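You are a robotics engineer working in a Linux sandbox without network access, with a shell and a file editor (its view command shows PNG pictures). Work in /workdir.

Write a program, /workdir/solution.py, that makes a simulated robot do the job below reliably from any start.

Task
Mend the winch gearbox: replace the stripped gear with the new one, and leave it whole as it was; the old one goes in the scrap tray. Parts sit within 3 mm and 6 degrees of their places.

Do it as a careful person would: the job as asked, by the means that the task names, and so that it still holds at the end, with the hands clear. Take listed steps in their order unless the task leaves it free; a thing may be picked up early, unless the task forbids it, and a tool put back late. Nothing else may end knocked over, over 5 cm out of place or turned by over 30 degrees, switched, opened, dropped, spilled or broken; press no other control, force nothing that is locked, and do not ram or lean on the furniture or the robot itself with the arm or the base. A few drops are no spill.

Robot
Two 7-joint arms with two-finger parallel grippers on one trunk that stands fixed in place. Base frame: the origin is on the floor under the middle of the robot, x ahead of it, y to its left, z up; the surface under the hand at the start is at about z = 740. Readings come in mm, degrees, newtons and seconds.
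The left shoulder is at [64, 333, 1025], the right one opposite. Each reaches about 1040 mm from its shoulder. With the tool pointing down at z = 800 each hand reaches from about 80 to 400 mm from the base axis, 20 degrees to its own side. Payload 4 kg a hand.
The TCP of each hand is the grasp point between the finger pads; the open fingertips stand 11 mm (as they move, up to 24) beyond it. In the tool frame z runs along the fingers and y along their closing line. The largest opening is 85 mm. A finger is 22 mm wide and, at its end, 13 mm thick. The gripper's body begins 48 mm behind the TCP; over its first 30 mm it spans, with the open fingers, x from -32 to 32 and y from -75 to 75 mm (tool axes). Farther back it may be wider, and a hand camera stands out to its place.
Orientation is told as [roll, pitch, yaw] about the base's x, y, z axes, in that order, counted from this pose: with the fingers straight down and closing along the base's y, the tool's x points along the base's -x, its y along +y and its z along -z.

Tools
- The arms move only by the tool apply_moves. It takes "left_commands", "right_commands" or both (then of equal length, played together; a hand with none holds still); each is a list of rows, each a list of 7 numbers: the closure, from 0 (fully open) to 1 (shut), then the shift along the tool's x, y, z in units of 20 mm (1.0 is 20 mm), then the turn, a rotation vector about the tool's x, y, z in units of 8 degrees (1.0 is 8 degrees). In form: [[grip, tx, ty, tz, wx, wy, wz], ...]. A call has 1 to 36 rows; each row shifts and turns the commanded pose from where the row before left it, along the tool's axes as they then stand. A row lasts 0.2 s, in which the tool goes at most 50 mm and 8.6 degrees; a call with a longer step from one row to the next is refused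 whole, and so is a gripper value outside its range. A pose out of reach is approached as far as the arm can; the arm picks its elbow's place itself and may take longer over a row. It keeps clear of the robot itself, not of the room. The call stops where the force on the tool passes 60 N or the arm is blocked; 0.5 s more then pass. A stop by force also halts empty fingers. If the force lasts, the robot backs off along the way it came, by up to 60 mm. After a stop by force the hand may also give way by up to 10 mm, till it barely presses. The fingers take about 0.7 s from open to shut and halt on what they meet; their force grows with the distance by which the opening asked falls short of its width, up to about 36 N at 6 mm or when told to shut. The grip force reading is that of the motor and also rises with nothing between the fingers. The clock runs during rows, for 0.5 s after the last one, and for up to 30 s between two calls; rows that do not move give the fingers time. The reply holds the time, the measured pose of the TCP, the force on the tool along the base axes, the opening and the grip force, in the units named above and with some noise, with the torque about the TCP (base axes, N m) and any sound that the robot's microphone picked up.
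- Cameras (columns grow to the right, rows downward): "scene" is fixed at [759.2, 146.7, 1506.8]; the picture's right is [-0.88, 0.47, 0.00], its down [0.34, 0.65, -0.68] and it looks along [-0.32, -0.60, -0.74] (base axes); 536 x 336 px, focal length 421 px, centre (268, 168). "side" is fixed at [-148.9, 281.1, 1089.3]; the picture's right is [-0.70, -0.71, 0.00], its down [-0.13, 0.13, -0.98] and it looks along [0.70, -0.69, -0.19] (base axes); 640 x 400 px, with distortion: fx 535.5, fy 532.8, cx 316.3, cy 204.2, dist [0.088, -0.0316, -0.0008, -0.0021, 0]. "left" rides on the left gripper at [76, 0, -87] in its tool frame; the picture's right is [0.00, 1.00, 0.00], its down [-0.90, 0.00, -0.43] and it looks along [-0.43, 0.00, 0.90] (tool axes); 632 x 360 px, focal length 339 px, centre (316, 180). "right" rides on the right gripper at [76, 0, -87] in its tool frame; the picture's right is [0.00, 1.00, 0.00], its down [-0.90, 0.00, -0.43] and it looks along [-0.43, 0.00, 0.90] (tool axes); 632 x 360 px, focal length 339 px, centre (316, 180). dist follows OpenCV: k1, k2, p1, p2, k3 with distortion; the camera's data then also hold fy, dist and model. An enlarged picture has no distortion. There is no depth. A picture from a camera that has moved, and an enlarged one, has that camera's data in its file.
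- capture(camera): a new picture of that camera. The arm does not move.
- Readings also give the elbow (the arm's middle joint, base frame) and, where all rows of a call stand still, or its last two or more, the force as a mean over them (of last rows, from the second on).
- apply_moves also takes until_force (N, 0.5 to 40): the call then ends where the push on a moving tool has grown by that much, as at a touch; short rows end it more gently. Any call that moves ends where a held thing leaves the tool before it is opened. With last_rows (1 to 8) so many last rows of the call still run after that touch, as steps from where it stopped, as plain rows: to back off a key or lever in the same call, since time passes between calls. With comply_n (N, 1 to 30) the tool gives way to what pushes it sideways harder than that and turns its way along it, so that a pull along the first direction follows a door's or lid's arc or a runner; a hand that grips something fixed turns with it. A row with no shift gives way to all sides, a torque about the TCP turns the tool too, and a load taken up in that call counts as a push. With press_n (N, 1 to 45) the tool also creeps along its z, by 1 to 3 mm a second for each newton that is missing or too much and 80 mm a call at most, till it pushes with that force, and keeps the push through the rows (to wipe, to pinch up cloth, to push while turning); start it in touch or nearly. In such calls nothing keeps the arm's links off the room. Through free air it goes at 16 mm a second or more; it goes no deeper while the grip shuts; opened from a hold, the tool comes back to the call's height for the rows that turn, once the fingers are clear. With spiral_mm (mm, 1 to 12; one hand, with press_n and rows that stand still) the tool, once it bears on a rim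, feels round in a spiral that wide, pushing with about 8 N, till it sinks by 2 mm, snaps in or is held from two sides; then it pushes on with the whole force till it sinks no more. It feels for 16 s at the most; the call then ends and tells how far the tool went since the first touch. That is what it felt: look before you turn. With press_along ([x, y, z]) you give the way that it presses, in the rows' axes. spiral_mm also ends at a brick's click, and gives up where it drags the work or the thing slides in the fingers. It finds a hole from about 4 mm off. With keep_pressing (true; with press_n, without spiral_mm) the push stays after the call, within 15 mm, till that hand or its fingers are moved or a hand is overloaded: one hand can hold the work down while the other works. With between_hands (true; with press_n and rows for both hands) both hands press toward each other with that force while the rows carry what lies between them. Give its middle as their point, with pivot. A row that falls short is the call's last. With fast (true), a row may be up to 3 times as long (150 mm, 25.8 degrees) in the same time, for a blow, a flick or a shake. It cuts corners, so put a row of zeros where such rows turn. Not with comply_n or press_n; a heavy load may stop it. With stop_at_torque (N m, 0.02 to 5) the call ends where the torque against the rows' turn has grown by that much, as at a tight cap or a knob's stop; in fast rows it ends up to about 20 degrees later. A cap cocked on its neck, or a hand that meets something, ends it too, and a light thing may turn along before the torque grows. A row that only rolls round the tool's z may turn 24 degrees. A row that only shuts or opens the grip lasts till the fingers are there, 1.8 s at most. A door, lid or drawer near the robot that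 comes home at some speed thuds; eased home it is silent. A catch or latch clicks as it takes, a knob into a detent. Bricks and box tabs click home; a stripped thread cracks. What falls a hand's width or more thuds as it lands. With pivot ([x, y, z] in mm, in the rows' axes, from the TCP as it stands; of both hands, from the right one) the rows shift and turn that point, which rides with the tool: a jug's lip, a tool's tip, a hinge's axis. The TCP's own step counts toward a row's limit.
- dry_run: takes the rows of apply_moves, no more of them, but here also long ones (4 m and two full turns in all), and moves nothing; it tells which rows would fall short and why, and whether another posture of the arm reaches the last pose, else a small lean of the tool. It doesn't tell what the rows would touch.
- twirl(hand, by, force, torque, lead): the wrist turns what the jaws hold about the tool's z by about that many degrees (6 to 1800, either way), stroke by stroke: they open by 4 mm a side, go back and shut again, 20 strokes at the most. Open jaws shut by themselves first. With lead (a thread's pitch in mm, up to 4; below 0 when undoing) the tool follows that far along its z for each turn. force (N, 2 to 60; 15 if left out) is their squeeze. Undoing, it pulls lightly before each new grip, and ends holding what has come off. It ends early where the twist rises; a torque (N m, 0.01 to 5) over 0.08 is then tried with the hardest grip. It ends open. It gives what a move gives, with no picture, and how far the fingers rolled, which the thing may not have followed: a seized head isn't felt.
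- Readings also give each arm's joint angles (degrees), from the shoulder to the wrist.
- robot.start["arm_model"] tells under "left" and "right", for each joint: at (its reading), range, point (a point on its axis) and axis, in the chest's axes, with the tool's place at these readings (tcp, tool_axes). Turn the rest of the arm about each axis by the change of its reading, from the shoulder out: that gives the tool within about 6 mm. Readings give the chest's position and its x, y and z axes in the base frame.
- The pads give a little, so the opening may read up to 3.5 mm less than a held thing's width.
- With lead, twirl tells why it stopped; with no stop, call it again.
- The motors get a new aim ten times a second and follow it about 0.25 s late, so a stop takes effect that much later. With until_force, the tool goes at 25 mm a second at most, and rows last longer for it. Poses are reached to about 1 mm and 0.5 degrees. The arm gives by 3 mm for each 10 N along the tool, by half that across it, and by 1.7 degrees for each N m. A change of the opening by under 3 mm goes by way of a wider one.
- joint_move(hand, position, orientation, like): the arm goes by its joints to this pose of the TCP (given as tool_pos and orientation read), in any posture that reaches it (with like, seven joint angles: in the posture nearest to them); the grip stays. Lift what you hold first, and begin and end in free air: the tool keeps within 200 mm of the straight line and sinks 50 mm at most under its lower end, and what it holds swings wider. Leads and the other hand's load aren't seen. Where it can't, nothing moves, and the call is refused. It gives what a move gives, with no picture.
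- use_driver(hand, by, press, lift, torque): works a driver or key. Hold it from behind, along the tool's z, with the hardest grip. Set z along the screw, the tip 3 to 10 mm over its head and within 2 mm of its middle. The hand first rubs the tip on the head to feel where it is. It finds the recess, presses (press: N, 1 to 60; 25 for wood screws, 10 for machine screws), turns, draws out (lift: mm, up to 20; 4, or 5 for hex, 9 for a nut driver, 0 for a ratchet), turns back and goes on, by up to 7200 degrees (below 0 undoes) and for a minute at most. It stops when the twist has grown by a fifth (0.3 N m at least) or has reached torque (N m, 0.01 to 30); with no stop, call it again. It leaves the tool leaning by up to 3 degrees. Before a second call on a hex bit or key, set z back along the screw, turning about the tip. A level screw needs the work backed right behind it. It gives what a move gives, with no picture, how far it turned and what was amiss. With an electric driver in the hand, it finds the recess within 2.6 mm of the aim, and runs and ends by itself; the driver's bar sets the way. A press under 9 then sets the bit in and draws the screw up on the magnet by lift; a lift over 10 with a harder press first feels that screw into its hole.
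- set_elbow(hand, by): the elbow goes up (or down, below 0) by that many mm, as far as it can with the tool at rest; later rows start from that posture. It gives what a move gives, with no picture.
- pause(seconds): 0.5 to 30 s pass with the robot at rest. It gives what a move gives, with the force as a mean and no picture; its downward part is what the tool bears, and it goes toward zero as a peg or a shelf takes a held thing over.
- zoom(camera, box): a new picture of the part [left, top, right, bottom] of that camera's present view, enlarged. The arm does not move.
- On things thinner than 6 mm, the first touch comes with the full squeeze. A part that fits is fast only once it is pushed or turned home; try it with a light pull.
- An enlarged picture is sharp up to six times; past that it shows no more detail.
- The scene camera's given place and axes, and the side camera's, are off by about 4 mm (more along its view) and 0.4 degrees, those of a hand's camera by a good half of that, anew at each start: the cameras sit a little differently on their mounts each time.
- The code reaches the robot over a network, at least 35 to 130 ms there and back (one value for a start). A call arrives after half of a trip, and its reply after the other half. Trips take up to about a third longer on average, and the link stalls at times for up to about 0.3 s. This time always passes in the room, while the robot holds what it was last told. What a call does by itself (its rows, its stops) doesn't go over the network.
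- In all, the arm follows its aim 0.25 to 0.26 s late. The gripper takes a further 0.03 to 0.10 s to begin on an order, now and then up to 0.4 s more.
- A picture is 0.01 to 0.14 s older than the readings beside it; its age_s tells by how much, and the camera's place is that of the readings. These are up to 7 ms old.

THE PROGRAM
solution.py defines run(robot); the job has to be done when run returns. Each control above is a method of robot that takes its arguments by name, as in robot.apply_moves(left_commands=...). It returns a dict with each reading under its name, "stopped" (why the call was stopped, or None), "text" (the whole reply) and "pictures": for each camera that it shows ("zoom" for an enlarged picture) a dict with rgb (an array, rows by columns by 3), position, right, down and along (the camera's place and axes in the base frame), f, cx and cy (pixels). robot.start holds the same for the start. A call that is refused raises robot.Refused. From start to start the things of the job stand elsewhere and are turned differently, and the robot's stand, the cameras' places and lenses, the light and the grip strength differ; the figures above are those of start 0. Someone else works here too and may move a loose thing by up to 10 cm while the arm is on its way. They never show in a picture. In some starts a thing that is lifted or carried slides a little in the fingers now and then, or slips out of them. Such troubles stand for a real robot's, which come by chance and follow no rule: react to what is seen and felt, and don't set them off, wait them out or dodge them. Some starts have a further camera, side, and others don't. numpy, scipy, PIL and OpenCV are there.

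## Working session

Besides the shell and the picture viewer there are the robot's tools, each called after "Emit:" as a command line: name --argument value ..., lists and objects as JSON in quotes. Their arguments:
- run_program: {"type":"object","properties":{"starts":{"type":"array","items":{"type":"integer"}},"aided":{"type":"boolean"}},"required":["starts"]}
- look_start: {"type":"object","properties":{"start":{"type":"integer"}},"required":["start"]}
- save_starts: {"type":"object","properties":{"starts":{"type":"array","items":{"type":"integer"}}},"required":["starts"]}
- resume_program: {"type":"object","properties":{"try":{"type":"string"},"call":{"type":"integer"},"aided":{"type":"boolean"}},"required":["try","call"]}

Start 0 reads:
t: 0.0
left_tool_pos: [453.6, -75.3, 1040.2]
left_orientation: [0.0, 0.0, 0.0]
left_contact_force: [-1.4, -0.5, -0.2]
left_torque: [-0.03, 0.01, 0.0]
left_finger_gap: 85.2
left_finger_force: 0.1
left_joint angles: [50.1, 36.5, 9.5, 56.0, -5.7, 87.8, 137.8]
left_elbow: [227.0, 141.6, 1362.6]
right_tool_pos: [297.6, -454.8, 1055.7]
right_orientation: [0.0, 0.0, 0.0]
right_contact_force: [-0.1, 0.2, 1.2]
right_torque: [-0.01, 0.0, 0.01]
right_finger_gap: 85.3
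right_finger_force: 0.1
right_joint angles: [-43.8, -4.7, -14.3, 109.1, -1.2, 75.5, -150.2]
right_elbow: [30.2, -306.4, 1442.8]
chest position: [0.1, -0.1, 1025.0]
chest axes: [[1.0, 0.0, 0.0], [0.0, 1.0, 0.0], [0.0, 0.0, 1.0]]
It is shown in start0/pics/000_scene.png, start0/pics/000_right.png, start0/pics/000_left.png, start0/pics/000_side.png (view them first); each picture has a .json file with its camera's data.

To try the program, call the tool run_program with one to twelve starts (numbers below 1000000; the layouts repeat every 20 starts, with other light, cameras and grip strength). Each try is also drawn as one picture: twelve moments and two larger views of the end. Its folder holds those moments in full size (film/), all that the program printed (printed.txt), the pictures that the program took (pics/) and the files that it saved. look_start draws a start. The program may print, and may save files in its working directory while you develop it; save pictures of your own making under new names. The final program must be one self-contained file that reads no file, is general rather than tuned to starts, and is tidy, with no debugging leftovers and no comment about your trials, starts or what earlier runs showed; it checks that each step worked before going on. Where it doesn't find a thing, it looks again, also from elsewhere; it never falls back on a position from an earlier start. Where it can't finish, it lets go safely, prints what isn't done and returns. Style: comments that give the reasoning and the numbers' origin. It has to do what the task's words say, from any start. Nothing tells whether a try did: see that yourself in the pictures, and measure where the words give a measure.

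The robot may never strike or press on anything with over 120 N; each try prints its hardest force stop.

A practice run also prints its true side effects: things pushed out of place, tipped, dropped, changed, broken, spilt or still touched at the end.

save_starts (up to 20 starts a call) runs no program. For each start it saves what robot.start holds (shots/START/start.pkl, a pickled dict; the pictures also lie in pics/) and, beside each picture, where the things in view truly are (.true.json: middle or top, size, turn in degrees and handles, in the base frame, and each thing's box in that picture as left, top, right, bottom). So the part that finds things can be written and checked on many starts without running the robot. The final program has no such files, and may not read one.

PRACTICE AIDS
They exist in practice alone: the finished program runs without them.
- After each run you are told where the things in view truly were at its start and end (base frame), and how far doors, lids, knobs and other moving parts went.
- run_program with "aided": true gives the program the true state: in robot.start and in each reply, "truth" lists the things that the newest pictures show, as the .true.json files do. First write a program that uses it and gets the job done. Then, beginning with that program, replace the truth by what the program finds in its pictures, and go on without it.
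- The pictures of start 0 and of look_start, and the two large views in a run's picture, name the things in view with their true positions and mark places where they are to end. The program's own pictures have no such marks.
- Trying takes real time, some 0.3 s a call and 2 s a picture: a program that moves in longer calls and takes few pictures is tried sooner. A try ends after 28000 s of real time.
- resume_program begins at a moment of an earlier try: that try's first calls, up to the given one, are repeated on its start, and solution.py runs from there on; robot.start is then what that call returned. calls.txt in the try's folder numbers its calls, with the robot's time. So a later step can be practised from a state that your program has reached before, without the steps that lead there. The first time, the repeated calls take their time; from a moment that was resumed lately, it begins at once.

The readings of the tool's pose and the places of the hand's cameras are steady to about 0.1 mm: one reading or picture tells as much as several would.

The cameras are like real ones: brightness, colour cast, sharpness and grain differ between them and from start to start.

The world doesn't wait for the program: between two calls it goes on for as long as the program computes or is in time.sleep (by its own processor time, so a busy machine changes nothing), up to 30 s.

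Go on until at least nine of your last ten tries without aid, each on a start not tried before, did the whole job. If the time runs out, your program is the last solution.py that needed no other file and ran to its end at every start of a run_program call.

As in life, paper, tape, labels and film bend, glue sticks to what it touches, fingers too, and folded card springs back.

```bash
cd /workdir; ls -laR . | head -60; for f in start0/pics/*.json; do echo $f; cat $f; echo; done; nproc; free -g; python3 -c "import cv2, scipy, numpy, sys; print(sys.version, cv2.__version__, scipy.__version__, numpy.__version__)"
```

```text
.:
total 16
drwxr-xr-x  4 agent agent 4096 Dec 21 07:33 .
drwxr-xr-x 22 root  root  4096 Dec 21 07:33 ..
drwxr-xr-x  2 agent agent 4096 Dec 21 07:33 pics
drwxr-xr-x  3 agent agent 4096 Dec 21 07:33 start0

./pics:
total 8
drwxr-xr-x 2 agent agent 4096 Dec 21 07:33 .
drwxr-xr-x 4 agent agent 4096 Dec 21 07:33 ..

./start0:
total 12
drwxr-xr-x 3 agent agent 4096 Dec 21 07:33 .
drwxr-xr-x 4 agent agent 4096 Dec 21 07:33 ..
drwxr-xr-x 2 agent agent 4096 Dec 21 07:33 pics

./start0/pics:
total 1204
drwxr-xr-x 2 agent agent   4096 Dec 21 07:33 .
drwxr-xr-x 3 agent agent   4096 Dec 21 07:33 ..
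-rw-r--r-- 1 agent agent    193 Jan  1  1970 000_left.json
-rw-r--r-- 1 agent agent 311932 Jan  1  1970 000_left.png
-rw-r--r-- 1 agent agent    196 Jan  1  1970 000_right.json
-rw-r--r-- 1 agent agent 286113 Jan  1  1970 000_right.png
-rw-r--r-- 1 agent agent    196 Jan  1  1970 000_scene.json
-rw-r--r-- 1 agent agent 263981 Jan  1  1970 000_scene.png
-rw-r--r-- 1 agent agent    277 Jan  1  1970 000_side.json
-rw-r--r-- 1 agent agent 339958 Jan  1  1970 000_side.png
start0/pics/000_left.json
{"position": [376.5, -75.8, 1128.0], "right": [0.0007, 1.0, -0.0005], "down": [0.9024, -0.0005, 0.431], "along": [0.431, -0.0008, -0.9024], "f": 339.3, "cx": 316.0, "cy": 180.0, "age_s": 0.053}
start0/pics/000_right.json
{"position": [220.4, -455.3, 1142.7], "right": [0.0011, 1.0, -0.0001], "down": [0.9025, -0.0009, 0.4307], "along": [0.4307, -0.0005, -0.9025], "f": 339.3, "cx": 316.0, "cy": 180.0, "age_s": 0.039}
start0/pics/000_scene.json
{"position": [759.2, 146.7, 1506.8], "right": [-0.8841, 0.4674, 0.0], "down": [0.3446, 0.6518, -0.6756], "along": [-0.3158, -0.5973, -0.7372], "f": 421.4, "cx": 268.0, "cy": 168.0, "age_s": 0.036}
start0/pics/000_side.json
{"position": [-148.9, 281.1, 1089.3], "right": [-0.7046, -0.7096, 0.0], "down": [-0.1319, 0.1309, -0.9826], "along": [0.6973, -0.6923, -0.1858], "f": 535.5, "cx": 316.3, "cy": 204.2, "fy": 532.8, "dist": [0.088, -0.0316, -0.0008, -0.0021, 0], "model": "radial", "age_s": 0.056}
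2
               total        used        free      shared  buff/cache   available
Mem:               3           0           3           0           0           3
Swap:              0           0           0
3.13.15 (main, Aug  5 2026, 12:25:43) [GCC 15.3.0] 4.12.0 1.16.1 2.3.5
```

View /workdir/start0/pics/000_scene.png

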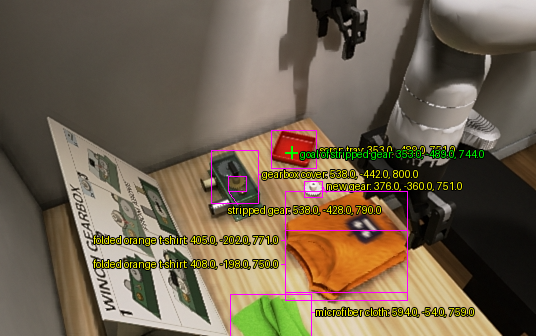

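View /workdir/start0/pics/000_right.png

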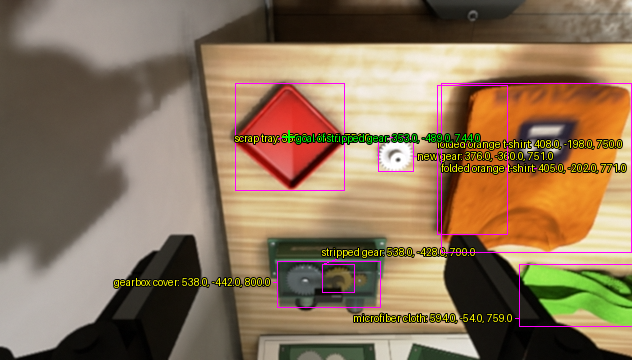

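View /workdir/start0/pics/000_left.png

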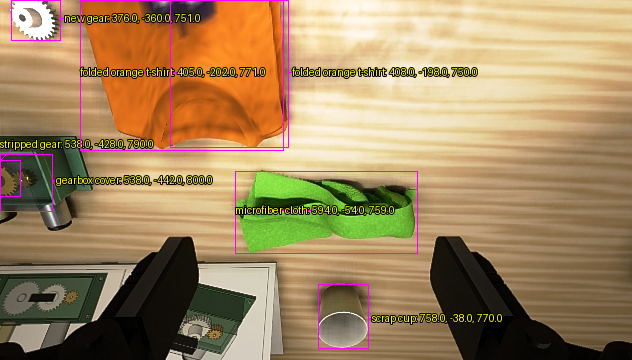

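View /workdir/start0/pics/000_side.png

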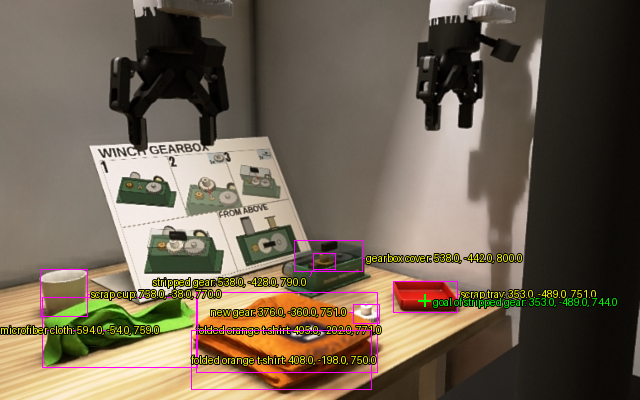

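Emit:
save_starts --starts '[0,1,2,3,4,5,6,7,8,9,10,11,12,13,14,15,16,17,18,19]'

```text
shots/0: start.pkl, pics/000_scene.true.json, pics/000_right.true.json, pics/000_left.true.json, pics/000_side.true.json
shots/1: start.pkl, pics/000_scene.true.json, pics/000_right.true.json, pics/000_left.true.json, pics/000_side.true.json
shots/2: start.pkl, pics/000_scene.true.json, pics/000_right.true.json, pics/000_left.true.json, pics/000_side.true.json
shots/3: start.pkl, pics/000_scene.true.json, pics/000_right.true.json, pics/000_left.true.json, pics/000_side.true.json
shots/4: start.pkl, pics/000_scene.true.json, pics/000_right.true.json, pics/000_left.true.json, pics/000_side.true.json
shots/5: start.pkl, pics/000_scene.true.json, pics/000_right.true.json, pics/000_left.true.json, pics/000_side.true.json
shots/6: start.pkl, pics/000_scene.true.json, pics/000_right.true.json, pics/000_left.true.json, pics/000_side.true.json
shots/7: start.pkl, pics/000_scene.true.json, pics/000_right.true.json, pics/000_left.true.json, pics/000_side.true.json
shots/8: start.pkl, pics/000_scene.true.json, pics/000_right.true.json, pics/000_left.true.json, pics/000_side.true.json
shots/9: start.pkl, pics/000_scene.true.json, pics/000_right.true.json, pics/000_left.true.json, pics/000_side.true.json
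shots/10: start.pkl, pics/000_scene.true.json, pics/000_right.true.json, pics/000_left.true.json, pics/000_side.true.json
shots/11: start.pkl, pics/000_scene.true.json, pics/000_right.true.json, pics/000_left.true.json, pics/000_side.true.json
shots/12: start.pkl, pics/000_scene.true.json, pics/000_right.true.json, pics/000_left.true.json, pics/000_side.true.json
shots/13: start.pkl, pics/000_scene.true.json, pics/000_right.true.json, pics/000_left.true.json, pics/000_side.true.json
shots/14: start.pkl, pics/000_scene.true.json, pics/000_right.true.json, pics/000_left.true.json, pics/000_side.true.json
shots/15: start.pkl, pics/000_scene.true.json, pics/000_right.true.json, pics/000_left.true.json, pics/000_side.true.json
shots/16: start.pkl, pics/000_scene.true.json, pics/000_right.true.json, pics/000_left.true.json, pics/000_side.true.json
shots/17: start.pkl, pics/000_scene.true.json, pics/000_right.true.json, pics/000_left.true.json, pics/000_side.true.json
shots/18: start.pkl, pics/000_scene.true.json, pics/000_right.true.json, pics/000_left.true.json, pics/000_side.true.json
shots/19: start.pkl, pics/000_scene.true.json, pics/000_right.true.json, pics/000_left.true.json, pics/000_side.true.json
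```

```bash
cd /workdir; ls -R shots/0; cat shots/0/pics/000_scene.true.json; echo; cat shots/0/pics/000_right.true.json; python3 -c "
import pickle,numpy as np
s=pickle.load(open('shots/0/start.pkl','rb'))
for k,v in s.items():
    if k=='pictures':
        for c,p in v.items(): print(c,{a:(b.shape if a=='rgb' else b) for a,b in p.items()})
    else: print(k,v)
"
```

```text
shots/0:
pics
start.pkl

shots/0/pics:
000_left.json
000_left.png
000_left.true.json
000_right.json
000_right.png
000_right.true.json
000_scene.json
000_scene.png
000_scene.true.json
000_side.json
000_side.png
000_side.true.json
{"time_s": 0.0, "things": [{"name": "new gear", "centre": [376.0, -360.0, 751.0], "size": [38.0, 38.0, 22.0], "yaw": 163.0, "tilt": 0, "foot_top_z": [740.0, 762.0], "box": [304, 181, 322, 197]}, {"name": "gearbox cover", "centre": [538.0, -442.0, 800.0], "size": [128.0, 58.0, 44.0], "yaw": -90.0, "tilt": 0, "foot_top_z": [778.0, 822.0], "handles": [[538.0, -442.0, 815.0]], "box": [211, 150, 258, 203]}, {"name": "stripped gear", "centre": [538.0, -428.0, 790.0], "size": [38.0, 38.0, 22.0], "yaw": -90.0, "tilt": 0, "foot_top_z": [779.0, 801.0], "box": [228, 176, 246, 191]}, {"name": "scrap tray", "top": [353.0, -489.0, 744.0], "size": [89.0, 89.0], "yaw": 45.0}, {"name": "folded orange t-shirt", "centre": [405.0, -202.0, 771.0], "size": [189.0, 229.0, 21.0], "yaw": -89.0, "tilt": 0, "foot_top_z": [758.0, 783.0], "box": [285, 191, 407, 292]}, {"name": "microfiber cloth", "centre": [594.0, -54.0, 759.0], "corners": [[573.0, 55.0, 741.0], [592.0, -180.0, 741.0], [674.0, -167.0, 741.0], [622.0, 42.0, 741.0]], "top_z": 801.0, "box": [230, 294, 311, 336]}, {"name": "scrap tray", "centre": [353.0, -489.0, 751.0], "size": [95.0, 95.0, 22.0], "yaw": 45.0, "tilt": 0, "foot_top_z": [740.0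, 762.0], "box": [271, 130, 316, 168]}, {"name": "folded orange t-shirt", "centre": [408.0, -198.0, 750.0], "size": [189.0, 229.0, 21.0], "yaw": -91.0, "tilt": 0, "foot_top_z": [738.0, 762.0], "box": [285, 230, 407, 300]}, {"name": "scrap cup", "centre": [758.0, -38.0, 770.0], "size": [68.0, 66.0, 60.0], "yaw": -100.0, "tilt": 0, "foot_top_z": [740.0, 800.0]}]}
{"time_s": 0.0, "things": [{"name": "new gear", "centre": [376.0, -360.0, 751.0], "size": [38.0, 38.0, 22.0], "yaw": 163.0, "tilt": 0, "foot_top_z": [740.0, 762.0], "box": [378, 137, 413, 171]}, {"name": "gearbox cover", "centre": [538.0, -442.0, 800.0], "size": [128.0, 58.0, 44.0], "yaw": -90.0, "tilt": 0, "foot_top_z": [778.0, 822.0], "handles": [[538.0, -442.0, 815.0]], "box": [277, 261, 380, 307]}, {"name": "stripped gear", "centre": [538.0, -428.0, 790.0], "size": [38.0, 38.0, 22.0], "yaw": -90.0, "tilt": 0, "foot_top_z": [779.0, 801.0], "box": [322, 264, 354, 292]}, {"name": "scrap tray", "top": [353.0, -489.0, 744.0], "size": [89.0, 89.0], "yaw": 45.0}, {"name": "folded orange t-shirt", "centre": [405.0, -202.0, 771.0], "size": [189.0, 229.0, 21.0], "yaw": -89.0, "tilt": 0, "foot_top_z": [758.0, 783.0], "box": [441, 83, 631, 252]}, {"name": "microfiber cloth", "centre": [594.0, -54.0, 759.0], "corners": [[573.0, 55.0, 741.0], [592.0, -180.0, 741.0], [674.0, -167.0, 741.0], [622.0, 42.0, 741.0]], "top_z": 801.0, "box": [519, 264, 632, 326]}, {"name": "scrap tray", "centre": [353.0, -489.0, 751.0], "size": [95.0, 95.0, 22.0], "yaw": 45.0, "tilt": 0, "foot_top_z": [740.0, 762.0], "box": [235, 83, 344, 190]}, {"name": "folded orange t-shirt", "centre": [408.0, -198.0, 750.0], "size": [189.0, 229.0, 21.0], "yaw": -91.0, "tilt": 0, "foot_top_z": [738.0, 762.0], "box": [437, 85, 507, 234]}, {"name": "scrap cup", "centre":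 [758.0, -38.0, 770.0], "size": [68.0, 66.0, 60.0], "yaw": -100.0, "tilt": 0, "foot_top_z": [740.0, 800.0]}]}stopped None
text t: 0.0
left_tool_pos: [453.6, -75.3, 1040.2]
left_orientation: [0.0, 0.0, 0.0]
left_contact_force: [-1.4, -0.5, -0.2]
left_torque: [-0.03, 0.01, 0.0]
left_finger_gap: 85.2
left_finger_force: 0.1
left_joint angles: [50.1, 36.5, 9.5, 56.0, -5.7, 87.8, 137.8]
left_elbow: [227.0, 141.6, 1362.6]
right_tool_pos: [297.6, -454.8, 1055.7]
right_orientation: [0.0, 0.0, 0.0]
right_contact_force: [-0.1, 0.2, 1.2]
right_torque: [-0.01, 0.0, 0.01]
right_finger_gap: 85.3
right_finger_force: 0.1
right_joint angles: [-43.8, -4.7, -14.3, 109.1, -1.2, 75.5, -150.2]
right_elbow: [30.2, -306.4, 1442.8]
chest position: [0.1, -0.1, 1025.0]
chest axes: [[1.0, 0.0, 0.0], [0.0, 1.0, 0.0], [0.0, 0.0, 1.0]]
t 0.0
left_tool_pos [453.6, -75.3, 1040.2]
left_orientation [0.0, 0.0, 0.0]
left_contact_force [-1.4, -0.5, -0.2]
left_torque [-0.03, 0.01, 0.0]
left_finger_gap 85.2
left_finger_force 0.1
left_joint angles [50.1, 36.5, 9.5, 56.0, -5.7, 87.8, 137.8]
left_elbow [227.0, 141.6, 1362.6]
right_tool_pos [297.6, -454.8, 1055.7]
right_orientation [0.0, 0.0, 0.0]
right_contact_force [-0.1, 0.2, 1.2]
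right_torque [-0.01, 0.0, 0.01]
right_finger_gap 85.3
right_finger_force 0.1
right_joint angles [-43.8, -4.7, -14.3, 109.1, -1.2, 75.5, -150.2]
right_elbow [30.2, -306.4, 1442.8]
chest position [0.1, -0.1, 1025.0]
chest axes [[1.0, 0.0, 0.0], [0.0, 1.0, 0.0], [0.0, 0.0, 1.0]]
scene {'position': array([ 759.2,  146.7, 1506.8]), 'right': array([-0.8841,  0.4674,  0.    ]), 'down': array([ 0.3446,  0.6518, -0.6756]), 'along': array([-0.3158, -0.5973, -0.7372]), 'f': 421.4, 'cx': 268.0, 'cy': 168.0, 'age_s': 0.036, 'rgb': (336, 536, 3)}
right {'position': array([ 220.4, -455.3, 1142.7]), 'right': array([ 1.1e-03,  1.0e+00, -1.0e-04]), 'down': array([ 9.025e-01, -9.000e-04,  4.307e-01]), 'along': array([ 4.307e-01, -5.000e-04, -9.025e-01]), 'f': 339.3, 'cx': 316.0, 'cy': 180.0, 'age_s': 0.039, 'rgb': (360, 632, 3)}
left {'position': array([ 376.5,  -75.8, 1128. ]), 'right': array([ 7.e-04,  1.e+00, -5.e-04]), 'down': array([ 9.024e-01, -5.000e-04,  4.310e-01]), 'along': array([ 4.310e-01, -8.000e-04, -9.024e-01]), 'f': 339.3, 'cx': 316.0, 'cy': 180.0, 'age_s': 0.053, 'rgb': (360, 632, 3)}
side {'position': array([-148.9,  281.1, 1089.3]), 'right': array([-0.7046, -0.7096,  0.    ]), 'down': array([-0.1319,  0.1309, -0.9826]), 'along': array([ 0.6973, -0.6923, -0.1858]), 'f': 535.5, 'cx': 316.3, 'cy': 204.2, 'fy': 532.8, 'dist': array([ 0.088 , -0.0316, -0.0008, -0.0021,  0.    ]), 'model': 'radial', 'age_s': 0.056, 'rgb': (400, 640, 3)}
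arm_model {'left': {'at': [50.1, 36.52, 9.54, 56.05, -5.67, 87.81, 137.81], 'range': [[-175.0, 175.0], [-126.0, 126.0], [-175.0, 175.0], [2.0, 145.0], [-175.0, 175.0], [-117.0, 117.0], [-175.0, 175.0]], 'point': [[60.0, 330.0, -128.4], [64.1, 333.4, 0.0], [149.3, 241.5, 169.1], [225.4, 140.7, 337.5], [375.4, -3.8, 329.0], [453.7, -75.0, 324.9], [453.6, -75.2, 157.5]], 'axis': [[0.0, 0.0, -1.0], [0.7672, 0.6414, 0.0], [0.3817, -0.4566, 0.8036], [0.6711, 0.7348, 0.0987], [0.7404, -0.6711, -0.038], [0.6716, 0.7409, 0.0], [0.0002, -0.0002, -1.0]], 'slides': [False, False, False, False, False, False, False], 'tcp': [453.6, -75.2, 15.4], 'tool_axes': [[-1.0, 0.0, -0.0002], [0.0, 1.0, -0.0002], [0.0002, -0.0002, -1.0]]}, 'right': {'at': [-43.79, -4.69, -14.29, 109.05, -1.19, 75.49, -150.16], 'range': [[-175.0, 175.0], [-126.0, 126.0], [-175.0, 175.0], [2.0, 145.0], [-175.0, 175.0], [-117.0, 117.0], [-175.0, 175.0]], 'point': [[60.0, -330.0, -128.4], [56.3, -333.9, 0.0], [39.5, -326.6, 209.7], [30.2, -309.1, 419.2], [208.4, -404.0, 366.9], [297.4, -454.9, 340.4], [297.5, -454.7, 172.9]], 'axis': [[0.0, 0.0, 1.0], [0.6921, 0.7218, 0.0], [0.059, -0.0566, -0.9967], [0.493, 0.8698, -0.0202], [-0.8397, 0.4818, 0.2504], [0.4976, 0.8674, 0.0], [0.0, 0.0001, 1.0]], 'slides': [False, False, False, False, False, False, False], 'tcp': [297.5, -454.8, 30.9], 'tool_axes': [[-1.0, 0.0001, 0.0], [0.0001, 1.0, -0.0001], [0.0, -0.0001, -1.0]]}}
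```

```bash
cd /workdir; cat > /tmp/ov.py <<'E'
import pickle,json,glob,numpy as np,cv2
for i in range(20):
    s=pickle.load(open(f'shots/{i}/start.pkl','rb'))
    T={}
    for f in glob.glob(f'shots/{i}/pics/*.true.json'):
        for t in json.load(open(f))['things']:
            if 'centre' in t: T[t['name']]=t
    print(i,'L',s['left_tool_pos'],s['left_orientation'],'R',s['right_tool_pos'],s['right_orientation'],'chest',s['chest position'],s['chest axes'][0],list(s['pictures']), s['pictures']['right']['f'])
    for n in ['gearbox cover','stripped gear','new gear','scrap tray']:
        if n in T: print('    ',n,T[n]['centre'],T[n]['size'],T[n]['yaw'])
    print('     others',[(n,T[n]['centre'],T[n].get('size')) for n in T if n not in ['gearbox cover','stripped gear','new gear','scrap tray']])
for cam in ['scene','right','left']:
  for h in range(2):
    ims=[]
    for i in range(h*10,h*10+10):
        s=pickle.load(open(f'shots/{i}/start.pkl','rb'))
        im=cv2.resize(s['pictures'][cam]['rgb'][:,:,::-1],(600,360)).copy()
        cv2.putText(im,str(i),(5,25),0,1,(0,255,255),2)
        ims.append(im)
    ims+= [ims[0]*0]*2
    cv2.imwrite(f'/tmp/ov_{cam}{h}.png',np.vstack([np.hstack(ims[r*3:r*3+3]) for r in range(4)]))
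E
python3 /tmp/ov.py
```

```text
0 L [453.6, -75.3, 1040.2] [0.0, 0.0, 0.0] R [297.6, -454.8, 1055.7] [0.0, 0.0, 0.0] chest [0.1, -0.1, 1025.0] [1.0, 0.0, 0.0] ['scene', 'right', 'left', 'side'] 339.3
     gearbox cover [538.0, -442.0, 800.0] [128.0, 58.0, 44.0] -90.0
     stripped gear [538.0, -428.0, 790.0] [38.0, 38.0, 22.0] -90.0
     new gear [376.0, -360.0, 751.0] [38.0, 38.0, 22.0] 163.0
     scrap tray [353.0, -489.0, 751.0] [95.0, 95.0, 22.0] 45.0
     others [('folded orange t-shirt', [408.0, -198.0, 750.0], [189.0, 229.0, 21.0]), ('microfiber cloth', [594.0, -54.0, 759.0], None), ('scrap cup', [758.0, -38.0, 770.0], [68.0, 66.0, 60.0])]
1 L [376.3, -4.6, 1105.8] [0.0, 0.0, 0.1] R [280.7, -364.4, 1017.2] [0.0, 0.0, 0.0] chest [0.0, -0.0, 1025.0] [1.0, 0.0004, 0.0] ['scene', 'right', 'left', 'side'] 339.3
     gearbox cover [638.0, -442.0, 800.0] [128.0, 58.0, 44.0] -90.0
     stripped gear [638.0, -428.0, 790.0] [38.0, 38.0, 22.0] -90.0
     new gear [532.0, -450.0, 751.0] [38.0, 38.0, 22.0] -6.0
     scrap tray [422.0, -430.0, 751.0] [95.0, 95.0, 22.0] -95.0
     others [('folded orange t-shirt', [508.0, -198.0, 750.0], [189.0, 229.0, 21.0])]
2 L [455.6, -61.2, 1109.1] [0.0, 0.0, 0.0] R [357.4, -503.6, 1021.5] [0.0, 0.0, 0.0] chest [0.0, 0.1, 1024.9] [1.0, 0.0004, 0.0] ['scene', 'right', 'left', 'side'] 339.3
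     gearbox cover [638.0, -492.0, 800.0] [128.0, 58.0, 44.0] -90.0
     stripped gear [638.0, -478.0, 790.0] [38.0, 38.0, 22.0] -90.0
     new gear [528.0, -438.0, 751.0] [38.0, 38.0, 22.0] 50.0
     scrap tray [470.0, -534.0, 751.0] [95.0, 95.0, 22.0] 2.0
     others [('folded orange t-shirt', [508.0, -248.0, 750.0], [189.0, 229.0, 21.0]), ('microfiber cloth', [694.0, -104.0, 759.0], None)]
3 L [375.2, -29.3, 1000.8] [0.0, 0.0, 0.1] R [314.9, -335.2, 1050.0] [0.0, 0.1, 0.0] chest [-0.2, -0.1, 1024.8] [1.0, 0.0, 0.0] ['scene', 'right', 'left', 'side'] 339.3
     gearbox cover [638.0, -342.0, 800.0] [128.0, 58.0, 44.0] -90.0
     stripped gear [638.0, -328.0, 790.0] [38.0, 38.0, 22.0] -90.0
     new gear [533.0, -263.0, 751.0] [38.0, 38.0, 22.0] 163.0
     scrap tray [468.0, -396.0, 751.0] [95.0, 95.0, 22.0] -92.0
     others [('folded orange t-shirt', [508.0, -98.0, 750.0], [189.0, 229.0, 21.0]), ('microfiber cloth', [694.0, 46.0, 759.0], None)]
4 L [374.0, -39.6, 1040.9] [0.0, 0.0, 0.0] R [494.1, -517.5, 1039.1] [0.0, 0.0, 0.0] chest [0.1, 0.1, 1024.9] [1.0, 0.0, 0.0] ['scene', 'right', 'left', 'side'] 339.3
     gearbox cover [538.0, -492.0, 800.0] [128.0, 58.0, 44.0] -90.0
     stripped gear [538.0, -478.0, 790.0] [38.0, 38.0, 22.0] -90.0
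     new gear [434.0, -418.0, 751.0] [38.0, 38.0, 22.0] -95.0
     scrap tray [399.0, -545.0, 751.0] [95.0, 95.0, 22.0] -95.0
     others [('folded orange t-shirt', [408.0, -248.0, 750.0], [189.0, 229.0, 21.0]), ('microfiber cloth', [594.0, -104.0, 759.0], None), ('gearbox leaflet', [797.0, -376.0, 873.0], [420.0, 193.0, 265.0])]
5 L [372.9, -49.7, 1011.7] [0.0, 0.0, 0.0] R [290.2, -356.2, 1087.8] [0.1, -0.1, 0.0] chest [-0.1, 0.1, 1024.7] [1.0, 0.0, 0.0] ['scene', 'right', 'left', 'side'] 339.3
     gearbox cover [688.0, -492.0, 800.0] [128.0, 58.0, 44.0] -90.0
     stripped gear [688.0, -478.0, 790.0] [38.0, 38.0, 22.0] -90.0
     new gear [542.0, -444.0, 751.0] [38.0, 38.0, 22.0] -84.0
     others [('folded orange t-shirt', [558.0, -248.0, 750.0], [189.0, 229.0, 21.0])]
6 L [453.9, -73.1, 1058.1] [0.0, 0.0, 0.0] R [426.5, -459.6, 1100.7] [0.0, -0.1, 0.0] chest [0.1, 0.1, 1024.8] [1.0, 0.0, 0.0] ['scene', 'right', 'left', 'side'] 339.3
     gearbox cover [538.0, -392.0, 800.0] [128.0, 58.0, 44.0] -90.0
     stripped gear [538.0, -378.0, 790.0] [38.0, 38.0, 22.0] -90.0
     new gear [449.0, -473.0, 751.0] [38.0, 38.0, 22.0] -123.0
     scrap tray [321.0, -421.0, 751.0] [95.0, 95.0, 22.0] 144.0
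     others [('folded orange t-shirt', [408.0, -148.0, 750.0], [189.0, 229.0, 21.0]), ('microfiber cloth', [594.0, -4.0, 759.0], None), ('scrap cup', [758.0, 12.0, 770.0], [68.0, 66.0, 60.0])]
7 L [373.2, -46.0, 1036.7] [0.0, 0.0, 0.1] R [296.9, -455.2, 1093.9] [0.0, 0.0, 0.0] chest [-0.0, -0.1, 1024.9] [1.0, 0.0004, 0.0] ['scene', 'right', 'left', 'side'] 339.3
     gearbox cover [538.0, -392.0, 800.0] [128.0, 58.0, 44.0] -90.0
     stripped gear [538.0, -378.0, 790.0] [38.0, 38.0, 22.0] -90.0
     new gear [392.0, -486.0, 751.0] [38.0, 38.0, 22.0] 153.0
     scrap tray [386.0, -373.0, 751.0] [95.0, 95.0, 22.0] 157.0
     others [('folded orange t-shirt', [408.0, -148.0, 750.0], [189.0, 229.0, 21.0]), ('microfiber cloth', [594.0, -4.0, 759.0], None)]
8 L [454.5, -69.9, 1095.5] [0.0, 0.0, 0.0] R [369.7, -506.4, 1023.2] [0.0, 0.0, 0.0] chest [-0.1, 0.0, 1024.8] [1.0, 0.0, 0.0] ['scene', 'right', 'left', 'side'] 339.3
     gearbox cover [588.0, -442.0, 800.0] [128.0, 58.0, 44.0] -90.0
     stripped gear [588.0, -428.0, 790.0] [38.0, 38.0, 22.0] -90.0
     new gear [411.0, -405.0, 751.0] [38.0, 38.0, 22.0] -16.0
     scrap tray [441.0, -495.0, 751.0] [95.0, 95.0, 22.0] -84.0
     others [('folded orange t-shirt', [458.0, -198.0, 750.0], [189.0, 229.0, 21.0]), ('microfiber cloth', [644.0, -54.0, 759.0], None)]
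9 L [374.8, -32.7, 1013.7] [0.0, 0.0, 0.1] R [287.2, -359.3, 1011.5] [0.0, 0.0, 0.0] chest [0.1, -0.1, 1024.7] [1.0, 0.0004, 0.0] ['scene', 'right', 'left', 'side'] 339.3
     gearbox cover [538.0, -342.0, 800.0] [128.0, 58.0, 44.0] -90.0
     stripped gear [538.0, -328.0, 790.0] [38.0, 38.0, 22.0] -90.0
     new gear [462.0, -326.0, 751.0] [38.0, 38.0, 22.0] 176.0
     scrap tray [332.0, -319.0, 751.0] [95.0, 95.0, 22.0] -121.0
     others [('folded orange t-shirt', [408.0, -98.0, 750.0], [189.0, 229.0, 21.0]), ('microfiber cloth', [594.0, 46.0, 759.0], None)]
10 L [541.9, -40.3, 1062.4] [0.0, 0.0, 0.0] R [300.6, -348.0, 1091.4] [0.0, 0.0, 0.0] chest [-0.1, -0.1, 1024.7] [1.0, 0.0004, 0.0] ['scene', 'right', 'left', 'side'] 339.3
     gearbox cover [588.0, -342.0, 800.0] [128.0, 58.0, 44.0] -90.0
     stripped gear [588.0, -328.0, 790.0] [38.0, 38.0, 22.0] -90.0
     new gear [347.0, -343.0, 751.0] [38.0, 38.0, 22.0] -23.0
     scrap tray [463.0, -319.0, 751.0] [95.0, 95.0, 22.0] -177.0
     others [('folded orange t-shirt', [458.0, -98.0, 750.0], [189.0, 229.0, 21.0]), ('microfiber cloth', [644.0, 46.0, 759.0], None), ('scrap cup', [808.0, 62.0, 770.0], [68.0, 66.0, 60.0]), ('gearbox leaflet', [841.0, -211.0, 873.0], [420.0, 193.0, 265.0])]
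11 L [375.9, -13.1, 1022.1] [0.0, 0.0, 0.0] R [324.5, -493.8, 1074.5] [0.0, 0.0, 0.0] chest [0.1, -0.1, 1024.7] [1.0, 0.0, 0.0] ['scene', 'right', 'left', 'side'] 339.3
     gearbox cover [588.0, -492.0, 800.0] [128.0, 58.0, 44.0] -90.0
     stripped gear [588.0, -478.0, 790.0] [38.0, 38.0, 22.0] -90.0
     new gear [516.0, -556.0, 751.0] [38.0, 38.0, 22.0] -22.0
     scrap tray [403.0, -466.0, 751.0] [95.0, 95.0, 22.0] -34.0
     others [('folded orange t-shirt', [458.0, -248.0, 750.0], [189.0, 229.0, 21.0]), ('microfiber cloth', [644.0, -104.0, 759.0], None)]
12 L [542.9, -20.7, 1068.7] [0.0, 0.0, 0.1] R [415.3, -499.6, 1024.9] [0.0, 0.0, 0.1] chest [0.0, -0.0, 1024.7] [1.0, 0.0004, 0.0] ['scene', 'right', 'left', 'side'] 339.3
     gearbox cover [638.0, -442.0, 800.0] [128.0, 58.0, 44.0] -90.0
     stripped gear [638.0, -428.0, 790.0] [38.0, 38.0, 22.0] -90.0
     new gear [734.0, -514.0, 751.0] [38.0, 38.0, 22.0] -86.0
     scrap tray [498.0, -434.0, 751.0] [95.0, 95.0, 22.0] -30.0
     others [('microfiber cloth', [694.0, -54.0, 759.0], None), ('folded orange t-shirt', [508.0, -198.0, 750.0], [189.0, 229.0, 21.0]), ('scrap cup', [858.0, -38.0, 770.0], [68.0, 66.0, 60.0])]
13 L [375.1, -29.6, 1032.3] [0.0, 0.0, 0.0] R [304.2, -344.8, 1106.3] [0.0, 0.0, 0.0] chest [0.0, -0.1, 1024.9] [1.0, 0.0004, 0.0] ['scene', 'right', 'left', 'side'] 339.3
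     gearbox cover [688.0, -392.0, 800.0] [128.0, 58.0, 44.0] -90.0
     stripped gear [688.0, -378.0, 790.0] [38.0, 38.0, 22.0] -90.0
     new gear [570.0, -308.0, 751.0] [38.0, 38.0, 22.0] 178.0
     scrap tray [547.0, -435.0, 751.0] [95.0, 95.0, 22.0] -68.0
     others [('folded orange t-shirt', [558.0, -148.0, 750.0], [189.0, 229.0, 21.0])]
14 L [539.3, -68.0, 1063.8] [0.0, 0.0, 0.0] R [425.0, -461.0, 1102.6] [0.0, 0.0, 0.1] chest [-0.0, -0.0, 1024.7] [1.0, 0.0004, 0.0] ['scene', 'right', 'left', 'side'] 339.3
     gearbox cover [538.0, -442.0, 800.0] [128.0, 58.0, 44.0] -90.0
     stripped gear [538.0, -428.0, 790.0] [38.0, 38.0, 22.0] -90.0
     new gear [473.0, -536.0, 751.0] [38.0, 38.0, 22.0] 170.0
     scrap tray [394.0, -402.0, 751.0] [95.0, 95.0, 22.0] -112.0
     others [('microfiber cloth', [594.0, -54.0, 759.0], None), ('folded orange t-shirt', [408.0, -198.0, 750.0], [189.0, 229.0, 21.0]), ('scrap cup', [758.0, -38.0, 770.0], [68.0, 66.0, 60.0]), ('gearbox leaflet', [795.0, -338.0, 873.0], [420.0, 193.0, 265.0])]
15 L [453.1, -78.1, 1070.5] [0.0, 0.0, 0.0] R [279.0, -365.1, 1095.8] [0.0, 0.1, 0.0] chest [-0.0, 0.1, 1024.9] [1.0, 0.0, 0.0] ['scene', 'right', 'left', 'side'] 339.3
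     gearbox cover [538.0, -342.0, 800.0] [128.0, 58.0, 44.0] -90.0
     stripped gear [538.0, -328.0, 790.0] [38.0, 38.0, 22.0] -90.0
     new gear [379.0, -260.0, 751.0] [38.0, 38.0, 22.0] -176.0
     scrap tray [364.0, -393.0, 751.0] [95.0, 95.0, 22.0] -77.0
     others [('folded orange t-shirt', [408.0, -98.0, 750.0], [189.0, 229.0, 21.0]), ('microfiber cloth', [594.0, 46.0, 759.0], None)]
16 L [538.5, -73.9, 1023.9] [0.0, 0.0, 0.0] R [294.3, -353.1, 1102.7] [0.0, 0.0, 0.0] chest [-0.0, -0.0, 1024.8] [1.0, 0.0004, 0.0] ['scene', 'right', 'left', 'side'] 339.3
     gearbox cover [488.0, -392.0, 800.0] [128.0, 58.0, 44.0] -90.0
     stripped gear [488.0, -378.0, 790.0] [38.0, 38.0, 22.0] -90.0
     new gear [273.0, -316.0, 751.0] [38.0, 38.0, 22.0] -100.0
     scrap tray [346.0, -428.0, 751.0] [95.0, 95.0, 22.0] 106.0
     others [('microfiber cloth', [544.0, -4.0, 759.0], None), ('scrap cup', [708.0, 12.0, 770.0], [68.0, 66.0, 60.0]), ('folded orange t-shirt', [358.0, -148.0, 750.0], [189.0, 229.0, 21.0]), ('gearbox leaflet', [753.0, -269.0, 873.0], [420.0, 193.0, 265.0])]
17 L [535.2, -94.5, 1014.6] [0.0, 0.0, 0.1] R [286.9, -359.3, 1048.3] [0.0, 0.0, 0.0] chest [-0.1, -0.0, 1024.7] [1.0, 0.0004, 0.0] ['scene', 'right', 'left', 'side'] 339.3
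     gearbox cover [488.0, -442.0, 800.0] [128.0, 58.0, 44.0] -90.0
     stripped gear [488.0, -428.0, 790.0] [38.0, 38.0, 22.0] -90.0
     new gear [255.0, -486.0, 751.0] [38.0, 38.0, 22.0] -115.0
     scrap tray [380.0, -409.0, 751.0] [95.0, 95.0, 22.0] -52.0
     others [('microfiber cloth', [544.0, -54.0, 759.0], None), ('scrap cup', [708.0, -38.0, 770.0], [68.0, 66.0, 60.0]), ('folded orange t-shirt', [358.0, -198.0, 750.0], [189.0, 229.0, 21.0]), ('gearbox leaflet', [767.0, -345.0, 873.0], [420.0, 193.0, 265.0])]
18 L [541.8, -43.8, 1075.8] [0.0, 0.0, 0.1] R [300.9, -348.0, 1051.4] [0.0, 0.0, 0.0] chest [0.0, 0.0, 1024.9] [1.0, 0.0004, 0.0] ['scene', 'right', 'left', 'side'] 339.3
     gearbox cover [538.0, -392.0, 800.0] [128.0, 58.0, 44.0] -90.0
     stripped gear [538.0, -378.0, 790.0] [38.0, 38.0, 22.0] -90.0
     new gear [369.0, -356.0, 751.0] [38.0, 38.0, 22.0] -17.0
     scrap tray [421.0, -462.0, 751.0] [95.0, 95.0, 22.0] -2.0
     others [('microfiber cloth', [594.0, -4.0, 759.0], None), ('folded orange t-shirt', [408.0, -148.0, 750.0], [189.0, 229.0, 21.0]), ('scrap cup', [758.0, 12.0, 770.0], [68.0, 66.0, 60.0])]
19 L [539.0, -68.2, 1066.5] [0.0, 0.0, 0.1] R [403.5, -450.3, 1000.4] [0.0, 0.0, 0.0] chest [0.1, -0.1, 1024.8] [1.0, 0.0004, 0.0] ['scene', 'right', 'left', 'side'] 339.3
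     gearbox cover [638.0, -442.0, 800.0] [128.0, 58.0, 44.0] -90.0
     stripped gear [638.0, -428.0, 790.0] [38.0, 38.0, 22.0] -90.0
     new gear [374.0, -391.0, 751.0] [38.0, 38.0, 22.0] 93.0
     scrap tray [483.0, -441.0, 751.0] [95.0, 95.0, 22.0] -40.0
     others [('folded orange t-shirt', [508.0, -198.0, 750.0], [189.0, 229.0, 21.0]), ('microfiber cloth', [694.0, -54.0, 759.0], None), ('scrap cup', [858.0, -38.0, 770.0], [68.0, 66.0, 60.0])]
```

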